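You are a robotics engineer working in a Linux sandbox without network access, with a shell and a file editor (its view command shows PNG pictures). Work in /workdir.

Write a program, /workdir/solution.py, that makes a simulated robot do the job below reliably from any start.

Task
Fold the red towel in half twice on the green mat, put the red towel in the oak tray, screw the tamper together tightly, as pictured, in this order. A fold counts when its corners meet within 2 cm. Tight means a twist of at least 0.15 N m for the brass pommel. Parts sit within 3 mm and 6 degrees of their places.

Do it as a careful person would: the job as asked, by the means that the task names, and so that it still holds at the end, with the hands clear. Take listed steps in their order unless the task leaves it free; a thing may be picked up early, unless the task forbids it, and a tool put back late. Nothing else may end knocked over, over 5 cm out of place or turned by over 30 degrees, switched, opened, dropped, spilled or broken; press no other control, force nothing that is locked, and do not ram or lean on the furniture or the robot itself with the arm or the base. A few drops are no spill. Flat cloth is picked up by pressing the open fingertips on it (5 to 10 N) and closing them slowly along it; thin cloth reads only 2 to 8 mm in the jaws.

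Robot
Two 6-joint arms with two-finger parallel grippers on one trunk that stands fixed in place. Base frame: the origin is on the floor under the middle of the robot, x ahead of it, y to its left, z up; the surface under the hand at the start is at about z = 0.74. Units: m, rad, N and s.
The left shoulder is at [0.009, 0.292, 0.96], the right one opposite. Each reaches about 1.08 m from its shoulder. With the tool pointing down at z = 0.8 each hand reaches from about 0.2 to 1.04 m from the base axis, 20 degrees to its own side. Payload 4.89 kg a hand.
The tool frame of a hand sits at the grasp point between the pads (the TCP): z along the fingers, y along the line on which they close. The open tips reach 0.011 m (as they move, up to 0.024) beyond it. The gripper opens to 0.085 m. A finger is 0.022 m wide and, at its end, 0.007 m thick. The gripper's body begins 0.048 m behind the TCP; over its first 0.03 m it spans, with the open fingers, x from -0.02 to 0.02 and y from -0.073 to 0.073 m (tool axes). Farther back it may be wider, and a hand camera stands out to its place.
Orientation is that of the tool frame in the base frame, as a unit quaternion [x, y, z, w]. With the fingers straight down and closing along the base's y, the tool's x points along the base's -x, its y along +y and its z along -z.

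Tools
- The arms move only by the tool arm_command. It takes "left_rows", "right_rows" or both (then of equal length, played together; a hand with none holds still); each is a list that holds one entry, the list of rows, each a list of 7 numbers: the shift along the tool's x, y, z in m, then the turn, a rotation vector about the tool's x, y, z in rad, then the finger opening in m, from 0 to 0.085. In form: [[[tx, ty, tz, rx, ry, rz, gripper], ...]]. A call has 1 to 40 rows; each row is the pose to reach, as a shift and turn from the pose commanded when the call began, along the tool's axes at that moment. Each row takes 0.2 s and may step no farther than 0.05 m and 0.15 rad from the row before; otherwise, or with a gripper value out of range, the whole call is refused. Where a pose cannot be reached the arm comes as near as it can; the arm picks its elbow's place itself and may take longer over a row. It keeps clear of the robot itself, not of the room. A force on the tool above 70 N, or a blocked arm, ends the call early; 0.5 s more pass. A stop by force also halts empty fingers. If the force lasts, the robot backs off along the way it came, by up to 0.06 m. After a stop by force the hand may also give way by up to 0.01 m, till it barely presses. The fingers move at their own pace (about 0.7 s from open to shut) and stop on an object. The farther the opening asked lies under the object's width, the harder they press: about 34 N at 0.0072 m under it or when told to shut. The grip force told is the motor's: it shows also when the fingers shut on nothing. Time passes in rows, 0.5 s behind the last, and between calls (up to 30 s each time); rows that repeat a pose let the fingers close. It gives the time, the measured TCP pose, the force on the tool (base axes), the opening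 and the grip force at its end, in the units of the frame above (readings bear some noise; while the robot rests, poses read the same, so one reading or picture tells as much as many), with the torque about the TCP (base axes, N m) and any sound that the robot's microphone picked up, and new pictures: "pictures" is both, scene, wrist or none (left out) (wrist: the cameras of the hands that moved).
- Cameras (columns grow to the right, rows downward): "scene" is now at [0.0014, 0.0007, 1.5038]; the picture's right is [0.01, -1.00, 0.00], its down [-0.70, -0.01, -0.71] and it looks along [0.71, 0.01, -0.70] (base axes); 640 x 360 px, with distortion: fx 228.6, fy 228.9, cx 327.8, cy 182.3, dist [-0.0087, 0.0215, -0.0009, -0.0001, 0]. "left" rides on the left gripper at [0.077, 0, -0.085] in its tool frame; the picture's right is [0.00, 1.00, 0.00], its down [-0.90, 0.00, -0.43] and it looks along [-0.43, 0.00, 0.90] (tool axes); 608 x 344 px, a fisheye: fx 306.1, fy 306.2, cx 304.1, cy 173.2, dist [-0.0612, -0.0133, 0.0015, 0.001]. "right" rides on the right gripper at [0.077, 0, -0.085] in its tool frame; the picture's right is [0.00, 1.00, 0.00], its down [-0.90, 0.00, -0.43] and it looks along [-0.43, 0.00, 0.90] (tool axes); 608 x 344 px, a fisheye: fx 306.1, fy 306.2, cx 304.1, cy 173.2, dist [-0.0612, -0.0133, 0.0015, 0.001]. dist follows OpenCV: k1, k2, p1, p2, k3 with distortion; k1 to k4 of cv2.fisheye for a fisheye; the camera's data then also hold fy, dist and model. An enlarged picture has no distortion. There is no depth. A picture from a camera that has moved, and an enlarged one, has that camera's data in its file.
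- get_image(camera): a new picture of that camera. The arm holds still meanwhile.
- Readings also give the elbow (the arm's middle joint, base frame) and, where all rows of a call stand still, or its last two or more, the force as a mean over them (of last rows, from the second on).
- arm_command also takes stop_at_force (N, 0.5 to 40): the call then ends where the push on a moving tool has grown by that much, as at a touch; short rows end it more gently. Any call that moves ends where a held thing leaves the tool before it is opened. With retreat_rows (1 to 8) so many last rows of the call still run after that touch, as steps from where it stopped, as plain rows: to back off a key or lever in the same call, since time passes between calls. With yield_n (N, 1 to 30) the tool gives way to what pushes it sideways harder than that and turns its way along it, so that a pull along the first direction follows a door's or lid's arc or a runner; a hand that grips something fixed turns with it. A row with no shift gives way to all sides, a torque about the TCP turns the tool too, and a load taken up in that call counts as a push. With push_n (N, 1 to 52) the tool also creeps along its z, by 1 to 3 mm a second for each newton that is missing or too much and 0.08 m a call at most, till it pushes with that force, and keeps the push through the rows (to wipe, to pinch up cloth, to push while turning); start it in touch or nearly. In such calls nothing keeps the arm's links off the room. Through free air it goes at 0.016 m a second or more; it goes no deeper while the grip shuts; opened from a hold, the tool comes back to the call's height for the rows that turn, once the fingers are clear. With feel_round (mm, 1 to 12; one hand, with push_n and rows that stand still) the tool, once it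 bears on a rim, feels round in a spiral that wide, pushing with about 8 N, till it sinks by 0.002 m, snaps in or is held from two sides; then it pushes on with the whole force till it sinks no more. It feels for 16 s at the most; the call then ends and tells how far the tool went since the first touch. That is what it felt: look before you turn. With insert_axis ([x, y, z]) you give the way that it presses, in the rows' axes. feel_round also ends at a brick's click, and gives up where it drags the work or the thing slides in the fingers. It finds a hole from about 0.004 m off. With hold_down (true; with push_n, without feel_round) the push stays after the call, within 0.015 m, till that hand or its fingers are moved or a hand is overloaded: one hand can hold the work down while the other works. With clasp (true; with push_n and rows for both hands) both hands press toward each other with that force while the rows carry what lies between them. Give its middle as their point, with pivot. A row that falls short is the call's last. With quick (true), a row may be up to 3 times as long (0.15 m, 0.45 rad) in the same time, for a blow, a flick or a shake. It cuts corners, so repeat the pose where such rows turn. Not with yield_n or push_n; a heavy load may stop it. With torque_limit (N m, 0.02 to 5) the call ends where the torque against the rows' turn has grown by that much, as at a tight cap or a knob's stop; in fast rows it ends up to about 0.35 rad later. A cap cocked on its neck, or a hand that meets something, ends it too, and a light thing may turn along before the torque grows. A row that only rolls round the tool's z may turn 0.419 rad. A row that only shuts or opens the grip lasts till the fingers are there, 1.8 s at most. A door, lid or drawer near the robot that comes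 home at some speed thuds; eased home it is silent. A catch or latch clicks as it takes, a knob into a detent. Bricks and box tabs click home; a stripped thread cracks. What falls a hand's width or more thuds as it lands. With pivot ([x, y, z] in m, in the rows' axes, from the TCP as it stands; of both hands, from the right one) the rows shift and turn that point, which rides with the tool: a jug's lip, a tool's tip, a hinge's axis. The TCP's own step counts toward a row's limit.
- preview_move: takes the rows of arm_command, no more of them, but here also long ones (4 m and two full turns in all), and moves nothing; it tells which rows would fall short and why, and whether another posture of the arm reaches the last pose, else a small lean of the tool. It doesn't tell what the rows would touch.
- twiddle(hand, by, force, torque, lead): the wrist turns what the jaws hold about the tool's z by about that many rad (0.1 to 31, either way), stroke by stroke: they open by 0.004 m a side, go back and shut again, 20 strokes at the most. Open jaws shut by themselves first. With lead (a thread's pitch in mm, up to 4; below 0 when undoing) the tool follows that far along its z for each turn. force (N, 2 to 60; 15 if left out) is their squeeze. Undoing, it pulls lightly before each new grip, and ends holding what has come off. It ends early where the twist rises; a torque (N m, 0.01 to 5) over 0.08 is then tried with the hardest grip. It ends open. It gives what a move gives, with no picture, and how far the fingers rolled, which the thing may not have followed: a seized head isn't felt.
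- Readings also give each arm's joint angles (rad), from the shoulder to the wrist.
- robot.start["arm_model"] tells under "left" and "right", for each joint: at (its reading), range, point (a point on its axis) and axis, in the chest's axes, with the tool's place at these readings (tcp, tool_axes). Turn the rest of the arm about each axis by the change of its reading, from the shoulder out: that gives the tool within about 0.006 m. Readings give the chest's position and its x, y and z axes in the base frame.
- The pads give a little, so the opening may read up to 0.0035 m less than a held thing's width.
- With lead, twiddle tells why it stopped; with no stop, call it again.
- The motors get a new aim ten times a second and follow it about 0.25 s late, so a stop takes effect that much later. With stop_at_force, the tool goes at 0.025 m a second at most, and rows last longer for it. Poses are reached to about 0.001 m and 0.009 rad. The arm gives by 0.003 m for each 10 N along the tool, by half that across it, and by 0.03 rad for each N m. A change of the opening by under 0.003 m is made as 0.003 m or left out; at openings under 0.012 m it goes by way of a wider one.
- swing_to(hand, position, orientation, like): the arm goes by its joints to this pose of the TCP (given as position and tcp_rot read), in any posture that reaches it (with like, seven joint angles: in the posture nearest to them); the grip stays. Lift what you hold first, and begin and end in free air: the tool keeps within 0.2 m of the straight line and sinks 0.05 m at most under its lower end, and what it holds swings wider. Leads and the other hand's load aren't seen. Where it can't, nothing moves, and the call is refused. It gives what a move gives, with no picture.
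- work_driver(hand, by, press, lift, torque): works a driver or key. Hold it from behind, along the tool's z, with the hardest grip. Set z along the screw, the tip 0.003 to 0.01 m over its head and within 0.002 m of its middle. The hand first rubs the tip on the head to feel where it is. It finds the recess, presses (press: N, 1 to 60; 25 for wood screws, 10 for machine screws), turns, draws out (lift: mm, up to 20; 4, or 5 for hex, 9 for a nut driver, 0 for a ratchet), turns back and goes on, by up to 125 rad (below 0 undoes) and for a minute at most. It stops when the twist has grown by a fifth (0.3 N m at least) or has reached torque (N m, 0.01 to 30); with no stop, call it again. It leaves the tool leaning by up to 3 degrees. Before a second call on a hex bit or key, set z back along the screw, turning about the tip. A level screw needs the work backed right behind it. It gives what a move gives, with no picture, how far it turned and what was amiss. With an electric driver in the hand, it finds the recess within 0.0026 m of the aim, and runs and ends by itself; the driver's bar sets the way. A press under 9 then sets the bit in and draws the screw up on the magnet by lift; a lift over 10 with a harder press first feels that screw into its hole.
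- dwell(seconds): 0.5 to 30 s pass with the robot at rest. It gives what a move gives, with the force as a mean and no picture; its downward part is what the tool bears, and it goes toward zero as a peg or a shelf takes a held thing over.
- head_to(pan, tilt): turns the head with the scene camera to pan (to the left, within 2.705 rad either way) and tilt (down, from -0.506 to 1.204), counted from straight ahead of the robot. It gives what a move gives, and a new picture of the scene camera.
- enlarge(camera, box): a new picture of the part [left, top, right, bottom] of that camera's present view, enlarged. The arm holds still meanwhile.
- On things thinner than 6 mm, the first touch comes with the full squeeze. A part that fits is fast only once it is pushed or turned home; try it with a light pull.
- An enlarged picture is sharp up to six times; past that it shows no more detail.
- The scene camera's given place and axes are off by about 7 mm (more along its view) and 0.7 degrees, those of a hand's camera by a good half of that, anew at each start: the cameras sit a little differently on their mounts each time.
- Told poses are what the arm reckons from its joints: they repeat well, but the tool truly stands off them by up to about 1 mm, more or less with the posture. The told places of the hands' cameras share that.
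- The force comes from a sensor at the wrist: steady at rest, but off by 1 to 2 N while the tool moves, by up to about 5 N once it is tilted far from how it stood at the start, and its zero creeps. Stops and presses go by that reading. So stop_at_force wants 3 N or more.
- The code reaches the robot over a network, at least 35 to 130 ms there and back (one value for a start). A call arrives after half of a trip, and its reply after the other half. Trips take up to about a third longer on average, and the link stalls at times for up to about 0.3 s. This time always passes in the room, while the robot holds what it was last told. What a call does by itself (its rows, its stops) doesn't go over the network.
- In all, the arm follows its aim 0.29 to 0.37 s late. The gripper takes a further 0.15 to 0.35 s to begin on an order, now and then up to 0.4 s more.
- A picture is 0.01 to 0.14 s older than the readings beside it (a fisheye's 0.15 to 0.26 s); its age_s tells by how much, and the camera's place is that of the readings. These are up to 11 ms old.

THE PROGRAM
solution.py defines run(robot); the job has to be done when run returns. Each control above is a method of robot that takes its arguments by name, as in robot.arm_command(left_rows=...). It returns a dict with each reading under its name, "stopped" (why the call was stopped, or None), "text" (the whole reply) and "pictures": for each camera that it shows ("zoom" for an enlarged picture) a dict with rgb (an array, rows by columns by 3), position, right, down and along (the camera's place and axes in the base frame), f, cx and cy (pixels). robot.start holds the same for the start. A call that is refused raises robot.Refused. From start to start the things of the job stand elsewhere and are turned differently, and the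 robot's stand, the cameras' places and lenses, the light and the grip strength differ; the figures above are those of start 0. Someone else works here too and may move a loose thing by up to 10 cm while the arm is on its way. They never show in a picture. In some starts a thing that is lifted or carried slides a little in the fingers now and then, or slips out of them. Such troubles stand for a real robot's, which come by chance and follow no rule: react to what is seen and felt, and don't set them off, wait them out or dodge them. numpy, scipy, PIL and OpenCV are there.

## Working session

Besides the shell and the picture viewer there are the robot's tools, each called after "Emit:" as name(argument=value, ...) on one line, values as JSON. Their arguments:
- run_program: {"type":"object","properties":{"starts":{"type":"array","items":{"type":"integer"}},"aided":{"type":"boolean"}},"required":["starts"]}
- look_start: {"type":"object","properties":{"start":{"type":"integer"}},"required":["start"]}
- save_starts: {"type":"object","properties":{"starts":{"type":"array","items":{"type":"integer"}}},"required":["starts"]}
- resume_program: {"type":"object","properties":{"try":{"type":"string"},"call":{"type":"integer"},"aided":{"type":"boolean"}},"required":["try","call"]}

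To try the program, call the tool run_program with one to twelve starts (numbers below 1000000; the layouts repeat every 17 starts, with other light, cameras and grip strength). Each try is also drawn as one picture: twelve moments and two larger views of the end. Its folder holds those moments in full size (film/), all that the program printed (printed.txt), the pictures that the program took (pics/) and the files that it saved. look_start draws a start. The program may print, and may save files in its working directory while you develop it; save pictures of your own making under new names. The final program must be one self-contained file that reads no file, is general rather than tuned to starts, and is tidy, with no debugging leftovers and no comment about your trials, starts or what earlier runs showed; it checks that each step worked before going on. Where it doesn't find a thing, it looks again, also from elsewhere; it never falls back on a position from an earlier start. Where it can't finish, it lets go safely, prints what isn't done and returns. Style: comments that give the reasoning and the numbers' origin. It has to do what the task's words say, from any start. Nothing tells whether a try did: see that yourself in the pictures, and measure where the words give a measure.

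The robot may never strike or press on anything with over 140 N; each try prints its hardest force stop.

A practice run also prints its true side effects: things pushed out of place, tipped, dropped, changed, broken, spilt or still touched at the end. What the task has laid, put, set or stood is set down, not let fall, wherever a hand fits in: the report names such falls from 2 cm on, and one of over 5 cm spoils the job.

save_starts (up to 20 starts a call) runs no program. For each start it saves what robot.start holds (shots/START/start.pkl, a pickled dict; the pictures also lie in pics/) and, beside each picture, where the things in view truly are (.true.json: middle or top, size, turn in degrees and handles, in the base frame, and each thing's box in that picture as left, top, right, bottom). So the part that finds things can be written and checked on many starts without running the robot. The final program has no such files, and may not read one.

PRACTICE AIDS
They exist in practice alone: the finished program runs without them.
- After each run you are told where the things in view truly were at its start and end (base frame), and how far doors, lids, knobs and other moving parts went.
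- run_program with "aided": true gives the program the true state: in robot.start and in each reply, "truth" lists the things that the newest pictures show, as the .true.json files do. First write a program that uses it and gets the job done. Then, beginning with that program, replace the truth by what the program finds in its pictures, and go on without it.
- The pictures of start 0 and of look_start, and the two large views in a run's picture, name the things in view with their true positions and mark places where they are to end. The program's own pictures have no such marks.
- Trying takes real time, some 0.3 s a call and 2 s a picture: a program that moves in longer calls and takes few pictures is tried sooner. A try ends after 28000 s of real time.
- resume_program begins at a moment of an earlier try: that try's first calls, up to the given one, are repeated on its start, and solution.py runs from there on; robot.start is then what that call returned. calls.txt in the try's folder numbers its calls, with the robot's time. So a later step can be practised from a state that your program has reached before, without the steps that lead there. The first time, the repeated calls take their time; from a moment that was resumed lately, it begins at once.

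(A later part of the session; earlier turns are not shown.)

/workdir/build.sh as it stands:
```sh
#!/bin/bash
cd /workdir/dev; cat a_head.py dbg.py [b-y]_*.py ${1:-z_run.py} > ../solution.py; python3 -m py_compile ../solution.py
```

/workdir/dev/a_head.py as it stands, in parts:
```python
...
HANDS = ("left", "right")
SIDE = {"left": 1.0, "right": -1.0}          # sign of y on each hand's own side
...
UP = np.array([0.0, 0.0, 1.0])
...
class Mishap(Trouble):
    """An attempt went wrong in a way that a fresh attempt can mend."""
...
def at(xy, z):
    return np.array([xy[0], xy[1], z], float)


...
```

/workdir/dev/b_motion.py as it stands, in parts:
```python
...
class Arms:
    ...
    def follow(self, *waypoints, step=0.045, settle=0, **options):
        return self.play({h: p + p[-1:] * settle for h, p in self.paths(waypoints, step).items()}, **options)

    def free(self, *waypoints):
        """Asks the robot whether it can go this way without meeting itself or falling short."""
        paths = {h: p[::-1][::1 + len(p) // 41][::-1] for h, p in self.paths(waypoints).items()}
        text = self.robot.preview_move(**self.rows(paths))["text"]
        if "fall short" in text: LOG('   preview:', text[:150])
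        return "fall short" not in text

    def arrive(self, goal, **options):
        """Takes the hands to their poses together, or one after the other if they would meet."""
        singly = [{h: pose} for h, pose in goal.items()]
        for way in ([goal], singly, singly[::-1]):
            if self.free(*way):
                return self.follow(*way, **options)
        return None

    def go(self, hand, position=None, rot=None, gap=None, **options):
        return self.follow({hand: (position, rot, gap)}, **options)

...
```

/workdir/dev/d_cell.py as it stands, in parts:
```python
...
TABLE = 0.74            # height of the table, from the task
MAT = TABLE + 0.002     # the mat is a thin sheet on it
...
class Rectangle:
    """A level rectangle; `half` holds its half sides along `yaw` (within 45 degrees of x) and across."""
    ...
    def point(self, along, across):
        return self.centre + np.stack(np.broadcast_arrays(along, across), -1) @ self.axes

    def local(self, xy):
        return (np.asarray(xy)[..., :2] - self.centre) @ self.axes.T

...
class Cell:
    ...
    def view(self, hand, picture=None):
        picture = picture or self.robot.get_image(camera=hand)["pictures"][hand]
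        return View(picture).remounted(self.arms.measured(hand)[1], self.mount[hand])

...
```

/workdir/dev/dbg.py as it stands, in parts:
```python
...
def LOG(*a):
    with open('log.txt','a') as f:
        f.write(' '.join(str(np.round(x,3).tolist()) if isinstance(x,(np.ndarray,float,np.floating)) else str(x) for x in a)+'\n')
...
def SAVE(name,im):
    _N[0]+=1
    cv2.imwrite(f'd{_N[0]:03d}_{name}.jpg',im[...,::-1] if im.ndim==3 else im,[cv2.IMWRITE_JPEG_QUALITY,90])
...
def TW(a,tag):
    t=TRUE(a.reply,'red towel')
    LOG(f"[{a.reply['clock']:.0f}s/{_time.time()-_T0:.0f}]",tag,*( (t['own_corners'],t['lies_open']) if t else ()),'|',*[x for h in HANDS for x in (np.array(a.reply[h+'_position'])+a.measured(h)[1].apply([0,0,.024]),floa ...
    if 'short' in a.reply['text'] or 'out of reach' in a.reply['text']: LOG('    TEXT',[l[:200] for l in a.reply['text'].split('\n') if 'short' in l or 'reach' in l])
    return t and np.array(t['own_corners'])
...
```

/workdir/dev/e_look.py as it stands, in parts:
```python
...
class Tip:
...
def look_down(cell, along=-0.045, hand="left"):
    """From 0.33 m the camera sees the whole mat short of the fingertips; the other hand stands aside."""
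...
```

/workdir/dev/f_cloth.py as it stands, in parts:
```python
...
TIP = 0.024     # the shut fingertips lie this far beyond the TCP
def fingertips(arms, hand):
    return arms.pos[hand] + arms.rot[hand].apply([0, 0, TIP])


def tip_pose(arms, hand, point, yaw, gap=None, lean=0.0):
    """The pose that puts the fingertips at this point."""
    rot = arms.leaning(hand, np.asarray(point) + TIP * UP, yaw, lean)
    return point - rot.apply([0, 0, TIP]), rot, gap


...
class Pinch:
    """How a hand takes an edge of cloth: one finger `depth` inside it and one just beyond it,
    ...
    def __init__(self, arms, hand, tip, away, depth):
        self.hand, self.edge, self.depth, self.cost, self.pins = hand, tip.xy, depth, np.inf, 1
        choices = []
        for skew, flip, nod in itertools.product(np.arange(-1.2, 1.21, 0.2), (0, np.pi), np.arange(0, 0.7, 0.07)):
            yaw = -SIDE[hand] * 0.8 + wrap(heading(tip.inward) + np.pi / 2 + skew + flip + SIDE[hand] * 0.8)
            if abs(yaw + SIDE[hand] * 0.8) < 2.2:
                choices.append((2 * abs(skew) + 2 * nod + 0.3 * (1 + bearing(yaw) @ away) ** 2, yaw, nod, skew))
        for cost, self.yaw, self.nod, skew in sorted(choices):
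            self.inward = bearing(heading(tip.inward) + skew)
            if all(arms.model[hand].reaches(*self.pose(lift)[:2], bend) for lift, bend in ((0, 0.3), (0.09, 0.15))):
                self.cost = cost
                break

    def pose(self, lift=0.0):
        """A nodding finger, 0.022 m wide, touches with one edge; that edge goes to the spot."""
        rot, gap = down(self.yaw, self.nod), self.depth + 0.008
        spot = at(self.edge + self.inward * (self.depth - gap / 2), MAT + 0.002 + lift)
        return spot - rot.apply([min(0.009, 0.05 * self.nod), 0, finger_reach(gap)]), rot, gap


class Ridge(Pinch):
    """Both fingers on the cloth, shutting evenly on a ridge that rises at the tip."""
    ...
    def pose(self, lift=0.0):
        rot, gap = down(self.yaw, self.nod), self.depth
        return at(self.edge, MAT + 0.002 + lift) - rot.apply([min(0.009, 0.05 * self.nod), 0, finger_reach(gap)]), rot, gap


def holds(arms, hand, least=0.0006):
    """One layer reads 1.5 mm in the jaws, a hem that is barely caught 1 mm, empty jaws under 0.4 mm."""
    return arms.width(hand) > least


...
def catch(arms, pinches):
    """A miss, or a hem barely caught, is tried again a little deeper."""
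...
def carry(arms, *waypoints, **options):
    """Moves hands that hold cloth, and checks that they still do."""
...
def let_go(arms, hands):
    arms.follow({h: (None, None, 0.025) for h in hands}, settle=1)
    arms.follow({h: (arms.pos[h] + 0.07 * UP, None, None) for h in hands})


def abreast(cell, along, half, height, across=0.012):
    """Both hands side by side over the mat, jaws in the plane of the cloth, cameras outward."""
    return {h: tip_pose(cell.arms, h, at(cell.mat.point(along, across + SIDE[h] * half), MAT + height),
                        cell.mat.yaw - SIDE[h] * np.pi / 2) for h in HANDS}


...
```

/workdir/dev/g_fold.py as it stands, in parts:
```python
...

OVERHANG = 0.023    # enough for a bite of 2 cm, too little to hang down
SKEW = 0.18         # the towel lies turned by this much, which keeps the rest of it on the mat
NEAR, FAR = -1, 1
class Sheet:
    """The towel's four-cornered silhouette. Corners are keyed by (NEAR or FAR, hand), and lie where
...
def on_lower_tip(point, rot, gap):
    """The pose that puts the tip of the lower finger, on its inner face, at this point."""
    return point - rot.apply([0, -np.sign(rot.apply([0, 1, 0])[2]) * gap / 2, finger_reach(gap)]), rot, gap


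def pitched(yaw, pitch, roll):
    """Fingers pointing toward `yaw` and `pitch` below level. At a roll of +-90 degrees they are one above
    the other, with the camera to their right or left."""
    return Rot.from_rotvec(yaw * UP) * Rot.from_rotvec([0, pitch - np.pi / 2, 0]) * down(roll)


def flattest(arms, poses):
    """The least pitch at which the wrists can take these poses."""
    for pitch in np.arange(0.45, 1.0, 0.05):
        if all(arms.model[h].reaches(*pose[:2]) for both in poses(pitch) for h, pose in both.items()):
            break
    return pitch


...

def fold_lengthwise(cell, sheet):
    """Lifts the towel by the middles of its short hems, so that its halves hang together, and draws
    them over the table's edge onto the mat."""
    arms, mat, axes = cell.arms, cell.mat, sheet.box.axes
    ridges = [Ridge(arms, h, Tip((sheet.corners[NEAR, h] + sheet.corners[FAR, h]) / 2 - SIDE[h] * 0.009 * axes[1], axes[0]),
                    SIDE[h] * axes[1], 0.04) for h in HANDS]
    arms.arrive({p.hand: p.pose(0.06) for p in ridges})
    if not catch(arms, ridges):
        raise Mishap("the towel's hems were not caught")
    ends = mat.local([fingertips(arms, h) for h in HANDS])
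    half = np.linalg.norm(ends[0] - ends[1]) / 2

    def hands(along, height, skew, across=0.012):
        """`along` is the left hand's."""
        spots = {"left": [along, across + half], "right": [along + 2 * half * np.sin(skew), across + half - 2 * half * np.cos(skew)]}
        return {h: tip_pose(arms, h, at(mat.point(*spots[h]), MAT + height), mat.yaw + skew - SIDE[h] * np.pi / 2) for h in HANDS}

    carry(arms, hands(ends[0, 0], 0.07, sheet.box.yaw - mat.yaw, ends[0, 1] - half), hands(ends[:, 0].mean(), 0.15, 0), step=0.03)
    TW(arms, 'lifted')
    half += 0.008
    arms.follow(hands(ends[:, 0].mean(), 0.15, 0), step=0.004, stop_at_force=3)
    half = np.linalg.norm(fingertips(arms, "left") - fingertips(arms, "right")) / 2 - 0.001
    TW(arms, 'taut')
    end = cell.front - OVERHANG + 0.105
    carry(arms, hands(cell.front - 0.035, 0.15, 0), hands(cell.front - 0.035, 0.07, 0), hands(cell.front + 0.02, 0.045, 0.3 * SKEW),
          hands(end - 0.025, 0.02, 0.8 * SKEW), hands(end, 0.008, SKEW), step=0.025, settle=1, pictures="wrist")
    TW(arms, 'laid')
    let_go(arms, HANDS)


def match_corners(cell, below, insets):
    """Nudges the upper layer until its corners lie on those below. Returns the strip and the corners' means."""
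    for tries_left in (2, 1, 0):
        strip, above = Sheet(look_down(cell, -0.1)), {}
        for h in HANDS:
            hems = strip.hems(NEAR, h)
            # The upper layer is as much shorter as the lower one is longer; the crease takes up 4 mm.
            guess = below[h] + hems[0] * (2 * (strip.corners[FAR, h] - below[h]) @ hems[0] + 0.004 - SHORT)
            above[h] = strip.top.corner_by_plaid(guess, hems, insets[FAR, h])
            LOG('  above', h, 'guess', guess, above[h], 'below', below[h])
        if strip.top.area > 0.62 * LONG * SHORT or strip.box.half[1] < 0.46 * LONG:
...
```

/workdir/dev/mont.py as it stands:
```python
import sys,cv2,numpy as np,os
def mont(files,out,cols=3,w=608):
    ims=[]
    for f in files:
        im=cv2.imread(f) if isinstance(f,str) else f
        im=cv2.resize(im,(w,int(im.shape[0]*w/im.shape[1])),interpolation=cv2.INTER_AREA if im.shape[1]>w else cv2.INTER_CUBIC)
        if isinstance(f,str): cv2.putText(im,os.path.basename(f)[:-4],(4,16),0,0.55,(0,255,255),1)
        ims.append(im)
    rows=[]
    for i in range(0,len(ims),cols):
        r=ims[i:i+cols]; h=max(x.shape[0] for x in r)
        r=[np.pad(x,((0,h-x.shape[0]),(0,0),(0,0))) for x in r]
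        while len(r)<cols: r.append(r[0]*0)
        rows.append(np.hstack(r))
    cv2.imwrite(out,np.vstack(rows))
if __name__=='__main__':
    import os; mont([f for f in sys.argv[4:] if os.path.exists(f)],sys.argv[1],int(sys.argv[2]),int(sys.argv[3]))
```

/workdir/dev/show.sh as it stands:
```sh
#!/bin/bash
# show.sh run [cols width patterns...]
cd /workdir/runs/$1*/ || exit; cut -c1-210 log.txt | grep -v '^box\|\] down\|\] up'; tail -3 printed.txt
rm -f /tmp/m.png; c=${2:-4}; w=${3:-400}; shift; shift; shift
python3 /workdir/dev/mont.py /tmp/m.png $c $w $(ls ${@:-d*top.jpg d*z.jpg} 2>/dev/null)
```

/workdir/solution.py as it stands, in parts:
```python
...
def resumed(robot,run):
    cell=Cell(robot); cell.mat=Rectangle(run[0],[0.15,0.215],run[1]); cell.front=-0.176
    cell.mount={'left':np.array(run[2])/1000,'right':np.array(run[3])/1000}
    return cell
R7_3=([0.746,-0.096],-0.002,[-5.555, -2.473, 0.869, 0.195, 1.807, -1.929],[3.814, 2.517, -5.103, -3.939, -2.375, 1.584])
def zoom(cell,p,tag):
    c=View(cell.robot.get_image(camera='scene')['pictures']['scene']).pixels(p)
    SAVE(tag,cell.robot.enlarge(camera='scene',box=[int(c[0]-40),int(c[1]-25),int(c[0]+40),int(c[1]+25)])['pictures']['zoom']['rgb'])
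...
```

View /tmp/m.png

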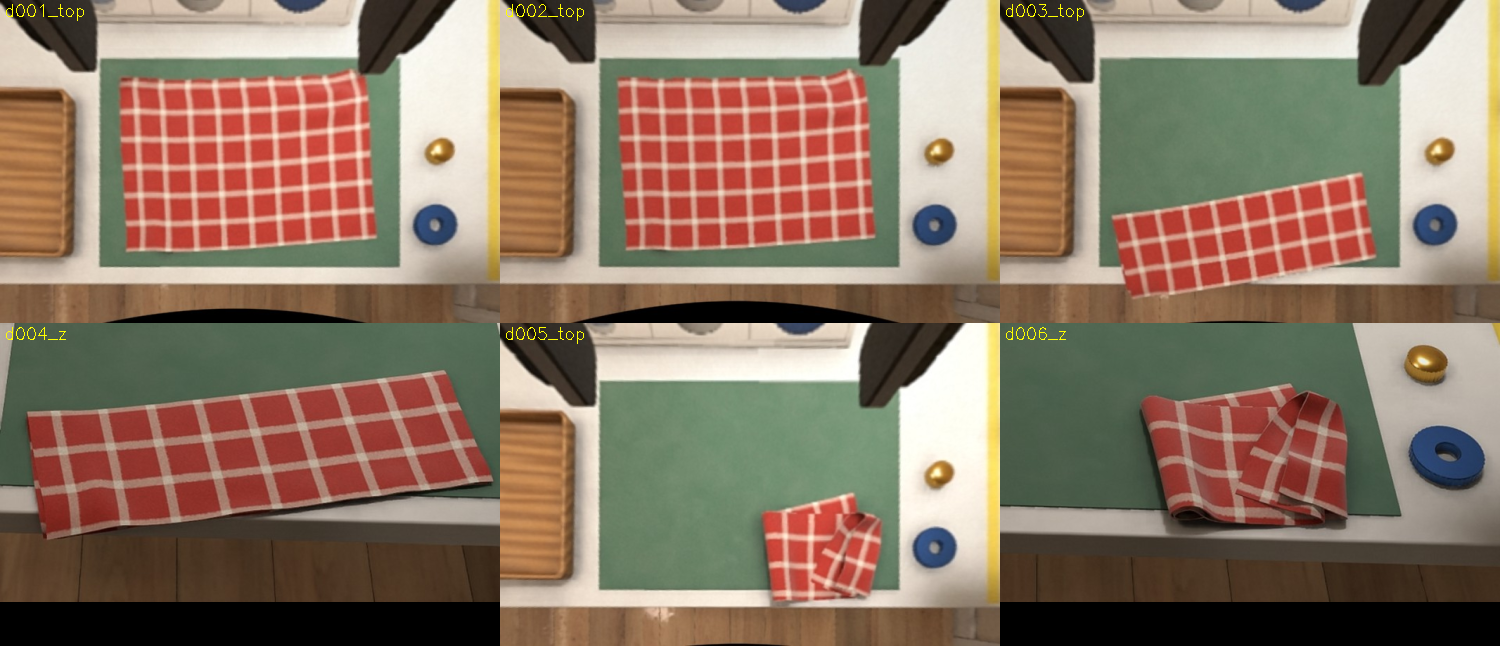

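```bash
cd /workdir/dev; cp g_fold.py old/g_fold_L4.py; python3 - <<'E'
s=open('f_cloth.py').read()
s=s.replace("if abs(yaw + SIDE[hand] * 0.8) < 2.2:","if abs(yaw + SIDE[hand] * 0.8) < 2.5:")
open('f_cloth.py','w').write(s)
s=open('g_fold.py').read()
i=s.index("def fold_lengthwise")
s=s[:i]+'''def fold_lengthwise(cell, sheet):
    """Lifts the towel by the middles of its short hems, so that its halves hang together, and lays them
    on the mat. Then draws them over the table's edge until the hems just stand out over it."""
    arms, mat, axes = cell.arms, cell.mat, sheet.box.axes
    ridges = [Ridge(arms, h, Tip((sheet.corners[NEAR, h] + sheet.corners[FAR, h]) / 2 - SIDE[h] * 0.009 * axes[1], axes[0]),
                    SIDE[h] * axes[1], 0.04) for h in HANDS]
    if not (arms.arrive({p.hand: p.pose(0.06) for p in ridges}) and catch(arms, ridges)):
        raise Mishap("the towel's hems were not caught")
    half = span(arms) / 2
    carry(arms, {h: (arms.pos[h] + 0.06 * UP, None, None) for h in HANDS}, abreast(cell, -0.11, half, 0.15), step=0.03)
    arms.follow(abreast(cell, -0.11, half + 0.008, 0.15), step=0.004, stop_at_force=3)
    half, end = span(arms) / 2 - 0.001, cell.front - OVERHANG + 0.105
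    TW(arms, 'taut')
    carry(arms, *[abreast(cell, along, half, height) for along, height in ((-0.1, 0.1), (-0.03, 0.035), (0.0, 0.008))], step=0.025, settle=3)
    TW(arms, 'on mat')
    carry(arms, *[abreast(cell, along, half, height) for along, height in (
        (-0.04, 0.09), (-0.11, 0.14), (cell.front - 0.035, 0.14), (cell.front - 0.035, 0.07), (cell.front + 0.02, 0.045),
        (end - 0.025, 0.02), (end, 0.008))], step=0.025, settle=1)
    TW(arms, 'laid')
    let_go(arms, HANDS)


def clamp(cell, across):
    """The left hand takes the overhanging hems by their faces: the lower finger goes in beneath them,
    rises along the table's edge to scoop up what droops, and the upper one shuts down on it."""
    arms, mat = cell.arms, cell.mat

    def hand(back, height, pitch, gap):
        return {"left": on_lower_tip(at(mat.point(cell.front - 0.006 - back, across), MAT + height), pitched(mat.yaw, pitch, -np.pi / 2), gap)}

    low = flattest(arms, lambda pitch: [hand(0.05, -0.035, pitch, 0.07), hand(0, 0, pitch, 0)])
    arms.arrive(hand(0.06, 0.05, low + 0.2, 0.07))
    arms.follow(hand(0.055, -0.035, low, 0.07), hand(0, -0.035, low, 0.07), hand(0, -0.004, low, 0.07), step=0.025)
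    arms.follow(hand(0, 0, low, 0), step=0.009, settle=2)
    TW(arms, 'clamped')
    if not holds(arms, "left", 0.0019):     # two layers read 2.4 mm
        raise Mishap("the two hems were not both caught")


def fold_across(cell, strip):
    """Lifts the strip by the middles of its crease and of its hems, and lays it down toward the left."""
    arms, mat, axes = cell.arms, cell.mat, strip.box.axes
    middle = {end: (strip.corners[end, "left"] + strip.corners[end, "right"]) / 2 for end in (NEAR, FAR)}
    # The fold forms round the left side of the clamp's lower finger: half of 22 mm and of its thickness off.
    clamp(cell, mat.local(middle[NEAR])[1] - 0.015)
    ridge = Ridge(arms, "right", Tip(middle[FAR] - 0.009 * axes[0], axes[1]), axes[0], 0.04)
    LOG('  ridge', ridge.yaw, ridge.nod)
    if not (arms.arrive({"right": ridge.pose(0.06)}) and catch(arms, [ridge])):
        raise Mishap("the crease was not caught")
    start, rots = {h: fingertips(arms, h) for h in HANDS}, dict(arms.rot)
    centre = mat.local(start["right"])

    def hands(along, across, height, gap=0, apart=0.0):
        """The crease's end goes to this place; the hands keep their turns and their distance."""
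        shift = mat.point(along, across) - start["right"][:2]
        spot = {h: at(start[h][:2] + shift - SIDE[h] * apart * axes[0], MAT + height) for h in HANDS}
        return {"left": on_lower_tip(spot["left"] + 0.006 * UP, rots["left"], gap),
                "right": (spot["right"] - rots["right"].apply([0, 0, TIP]), rots["right"], gap)}

    path = [hands(centre[0] + 0.01, centre[1], 0.1), hands(-0.02, centre[1] - 0.03, 0.19), hands(-0.01, -0.11, 0.2)]
    LOG('  free', arms.free(*path))
    carry(arms, *path, step=0.025, settle=2)
    TW(arms, 'hanging')
    carry(arms, hands(-0.01, -0.07, 0.145), hands(-0.01, 0.01, 0.07), hands(-0.01, 0.08, 0.025), hands(-0.01, 0.115, 0.01), step=0.02, settle=1)
    TW(arms, 'fold2')
    arms.follow(hands(-0.01, 0.115, 0.01, 0.025), step=0.012, settle=2)
    TW(arms, 'open')
    arms.follow({"left": hands(-0.01, 0.115, 0.012, 0.025, 0.035)["left"], "right": hands(-0.01, 0.115, 0.06, 0.025)["right"]},
                hands(-0.01, 0.115, 0.1, 0.025, 0.035), step=0.015)
    TW(arms, 'free')


def carry_to_tray(cell, packet, tray):
    """Takes the folded towel by its last crease and lays it in the tray, hems first at the far end."""
    arms, axes = cell.arms, packet.box.axes
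    middle = (packet.corners[NEAR, "left"] + packet.corners[FAR, "left"]) / 2
    crease = Pinch(arms, "left", Tip(middle, -axes[1]), -axes[0], 0.036)
    if not (arms.arrive({"left": crease.pose(0.06)}) and catch(arms, [crease])):
        raise Mishap("the folded towel was not caught")

    def hand(along, height, pitch, gap=0):
        return {"left": on_lower_tip(at(tray.point(along, 0), TABLE + 0.006 + height), pitched(tray.yaw, pitch, np.pi / 2), gap)}

    start = fingertips(arms, "left")
    carry(arms, *[{"left": tip_pose(arms, "left", start + at(-back * axes[1], rise), crease.yaw)} for back, rise in ((0.02, 0.07), (0.09, 0.15), (0.1, 0.21))],
          hand(0.07, 0.21, 1.45), step=0.025, settle=2)
    TW(arms, 'over tray')
    carry(arms, hand(0.07, 0.15, 1.45), hand(0.03, 0.1, 1.3), hand(-0.03, 0.045, 1.0), hand(-0.06, 0.018, 0.85), step=0.02, settle=1)
    TW(arms, 'in tray')
    arms.follow(hand(-0.06, 0.018, 0.85, 0.035), step=0.012, settle=2)
    TW(arms, 'open')
    arms.follow(hand(-0.09, 0.045, 0.85, 0.035), hand(-0.11, 0.12, 1.1, 0.035), step=0.015)
    TW(arms, 'free')
'''
s=s.replace("OVERHANG = 0.023","OVERHANG = 0.02")
open('g_fold.py','w').write(s)
s=open('f_cloth.py').read()
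s=s.replace('''def tip_pose(''','''def span(arms):
    return np.linalg.norm(fingertips(arms, "left") - fingertips(arms, "right"))


def tip_pose(''')
open('f_cloth.py','w').write(s)
E
cat > exp4.txt <<'E'
def run(robot):
    cell=resumed(robot,R7_3); arms=cell.arms
    sheet=Sheet(look_down(cell,-0.08))
    fold_lengthwise(cell,sheet)
    strip=Sheet(look_down(cell,-0.1))
    zoom(cell,at(strip.box.centre,MAT),'z')
    fold_across(cell,strip)
    packet=Sheet(look_down(cell,-0.1))
    zoom(cell,at(packet.box.centre,MAT),'z')
    tray=Rectangle([0.723,0.239],[0.108,0.08],np.radians(-1))
    carry_to_tray(cell,packet,tray)
    arms.go('left',*arms.pose('left',at(tray.centre-[0.03,0],MAT+0.25),0,0.085),settle=2); TW(arms,'end')
    SAVE('z',cell.view('left').rgb)
    zoom(cell,at(tray.centre,MAT),'z')
E
cat x_common.txt exp4.txt > zz.txt; cd ..; ./build.sh zz.txt
```

```text
(no output)
```

Emit:
resume_program(try="runs/007_start3", call=28, aided=true)

```text
start 3: the program ran to its end; ended at 168 s after 51 calls; force stops 0; side effects: none; picture: runs/039_start3/film.png
truly, at the start (base frame, m): red towel middle [0.783, -0.088, 0.763], its own corners [[0.728, -0.098, 0.743], [0.813, -0.185, 0.749], [0.817, -0.104, 0.795], [0.804, 0.027, 0.743]], 25% lying open; green mat top [0.745, -0.095, 0.742], turned -90.0 degrees; towel tray top [0.723, 0.239, 0.746], turned -91.0 degrees; tamping disc middle [1.057, -0.33, 0.777], turned -48.0 degrees; blue levelling collar middle [0.655, -0.357, 0.745], turned 100.0 degrees; walnut tamper grip middle [0.827, -0.474, 0.758], turned -178.0 degrees; brass pommel middle [0.758, -0.362, 0.749], turned -57.0 degrees; new seal middle [0.675, -0.503, 0.745], turned -90.0 degrees; brass crown disc middle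 [0.655, -0.581, 0.745], turned -90.0 degrees; knurled nut middle [0.655, -0.653, 0.748], turned -90.0 degrees; cracked seal middle [0.76, -0.503, 0.745], turned -90.0 degrees; oak tray middle [0.723, 0.239, 0.754], turned -91.0 degrees; yellow tray middle [0.72, -0.76, 0.751], turned -90.0 degrees
truly, at the end (base frame, m): red towel middle [0.726, 0.239, 0.754], its own corners [[0.791, 0.186, 0.749], [0.793, 0.201, 0.747], [0.797, 0.169, 0.747], [0.788, 0.187, 0.747]], 25% lying open; green mat top [0.745, -0.095, 0.742], turned -90.0 degrees; towel tray top [0.723, 0.239, 0.746], turned -91.0 degrees; tamping disc middle [1.057, -0.33, 0.777], turned -48.0 degrees; blue levelling collar middle [0.655, -0.357, 0.745], turned 100.0 degrees; walnut tamper grip middle [0.827, -0.474, 0.758], turned -178.0 degrees; brass pommel middle [0.758, -0.362, 0.749], turned -57.0 degrees; oak tray middle [0.723, 0.239, 0.754], turned -91.0 degrees; new seal middle [0.675, -0.503, 0.745], turned -90.0 degrees; cracked seal middle [0.76, -0.503, 0.745], turned -90.0 degrees; brass crown disc middle [0.655, -0.581, 0.745], turned -90.0 degrees; knurled nut middle [0.655, -0.653, 0.748], turned -90.0 degrees; yellow tray middle [0.72, -0.76, 0.751], turned -90.0 degrees; leaflet middle [1.009, -0.67, 0.873], turned -90.0 degrees
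```

```bash
/workdir/dev/show.sh 039 3 500
```

```text
[68s/5] look [[0.857, 0.084, 0.757], [0.862, -0.245, 0.754], [0.636, -0.275, 0.743], [0.617, 0.081, 0.743]] 0.97 | [0.666, -0.075, 1.048] 84.8 [0.685, -0.386, 0.938] 39.6  
  sheet [0.255, 0.361] 0.048 [0.619, 0.079] 0 [0.637, -0.278] 2 [0.87, 0.092] 4 [0.88, -0.263] 2
[80s/30] shut [[0.849, 0.093, 0.744], [0.851, -0.249, 0.754], [0.65, -0.275, 0.743], [0.635, 0.082, 0.743]] 0.91 | [0.745, 0.077, 0.744] 2.4 [0.759, -0.262, 0.744] 2.4  
[84s/47] taut [[0.644, 0.093, 0.788], [0.649, -0.243, 0.8], [0.629, -0.26, 0.784], [0.638, 0.09, 0.785]] 0.07 | [0.637, 0.09, 0.893] 2.4 [0.635, -0.258, 0.892] 2.4 STOP stopped in row 3 (right hand): the force 
[87s/55] on mat [[0.652, 0.094, 0.743], [0.668, -0.246, 0.743], [0.645, -0.261, 0.743], [0.641, 0.094, 0.743]] 0.47 | [0.746, 0.09, 0.75] 2.4 [0.745, -0.258, 0.75] 2.4  
[93s/69] laid [[0.557, 0.094, 0.727], [0.569, -0.249, 0.728], [0.555, -0.26, 0.727], [0.553, 0.094, 0.728]] 0.45 | [0.654, 0.09, 0.75] 2.4 [0.654, -0.258, 0.75] 2.4  
[99s/78] look [[0.558, 0.094, 0.727], [0.569, -0.249, 0.728], [0.556, -0.26, 0.727], [0.553, 0.094, 0.727]] 0.48 | [0.646, -0.076, 1.047] 85.2 [0.685, -0.386, 0.938] 40.5  
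  sheet [0.119, 0.365] -0.003 [0.559, 0.093] 2 [0.558, -0.256] 1 [0.673, 0.104] 4 [0.671, -0.267] 4
[107s/88] clamped [[0.557, 0.093, 0.727], [0.569, -0.248, 0.729], [0.555, -0.258, 0.727], [0.552, 0.093, 0.728]] 0.5 | [0.564, -0.097, 0.743] 2.7 [0.685, -0.386, 0.938] 40.5  
  ridge 3.139 0.0
[122s/128] shut [[0.559, 0.089, 0.734], [0.563, -0.252, 0.729], [0.559, -0.255, 0.736], [0.558, 0.088, 0.734]] 0.48 | [0.564, -0.097, 0.743] 2.7 [0.662, -0.081, 0.745] 8.3  
  free True
[127s/143] hanging [[0.618, -0.218, 0.778], [0.603, -0.22, 0.812], [0.586, -0.234, 0.813], [0.611, -0.21, 0.791]] 0.1 | [0.638, -0.222, 0.948] 2.4 [0.736, -0.206, 0.942] 1.5  
[132s/154] fold2 [[0.621, -0.144, 0.744], [0.618, -0.129, 0.745], [0.621, -0.149, 0.744], [0.611, -0.128, 0.744]] 0.25 | [0.638, 0.003, 0.758] 2.4 [0.737, 0.018, 0.753] 1.5  
[133s/158] open [[0.62, -0.144, 0.744], [0.618, -0.129, 0.745], [0.621, -0.148, 0.745], [0.611, -0.128, 0.744]] 0.25 | [0.645, 0.004, 0.769] 24.5 [0.737, 0.019, 0.752] 24.8  
[136s/161] free [[0.621, -0.144, 0.744], [0.618, -0.129, 0.745], [0.62, -0.147, 0.745], [0.611, -0.128, 0.744]] 0.26 | [0.609, 0.003, 0.86] 24.5 [0.772, 0.019, 0.841] 24.8  
[142s/165] look [[0.621, -0.144, 0.744], [0.618, -0.129, 0.745], [0.62, -0.147, 0.745], [0.611, -0.128, 0.744]] 0.26 | [0.647, -0.077, 1.048] 85.2 [0.685, -0.385, 0.939] 39.6  
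  sheet [0.135, 0.184] -0.037 [0.621, 0.034] 4 [0.612, -0.149] 8 [0.743, 0.03] 3 [0.749, -0.148] 5
[148s/176] shut [[0.621, -0.144, 0.744], [0.618, -0.129, 0.745], [0.619, -0.143, 0.744], [0.611, -0.128, 0.744]] 0.24 | [0.683, -0.001, 0.745] 6.5 [0.685, -0.385, 0.939] 39.6  
[157s/208] over tray [[0.798, 0.187, 0.79], [0.796, 0.194, 0.795], [0.832, 0.172, 0.818], [0.795, 0.189, 0.791]] 0.07 | [0.794, 0.238, 0.956] 3.2 [0.685, -0.385, 0.939] 39.6  
[160s/234] in tray [[0.791, 0.186, 0.749], [0.793, 0.201, 0.747], [0.797, 0.169, 0.747], [0.788, 0.187, 0.747]] 0.24 | [0.663, 0.24, 0.765] 3.2 [0.685, -0.385, 0.939] 39.6  
[162s/243] open [[0.791, 0.186, 0.749], [0.793, 0.201, 0.747], [0.798, 0.169, 0.747], [0.788, 0.187, 0.747]] 0.25 | [0.678, 0.24, 0.775] 35.2 [0.685, -0.385, 0.939] 39.6  
[164s/249] free [[0.791, 0.186, 0.749], [0.793, 0.201, 0.747], [0.797, 0.169, 0.747], [0.788, 0.187, 0.747]] 0.25 | [0.63, 0.24, 0.874] 35.2 [0.685, -0.385, 0.939] 39.6  
[168s/252] end [[0.791, 0.186, 0.749], [0.793, 0.201, 0.747], [0.797, 0.169, 0.747], [0.788, 0.187, 0.747]] 0.25 | [0.693, 0.239, 0.967] 84.8 [0.685, -0.385, 0.939] 39.6  
```

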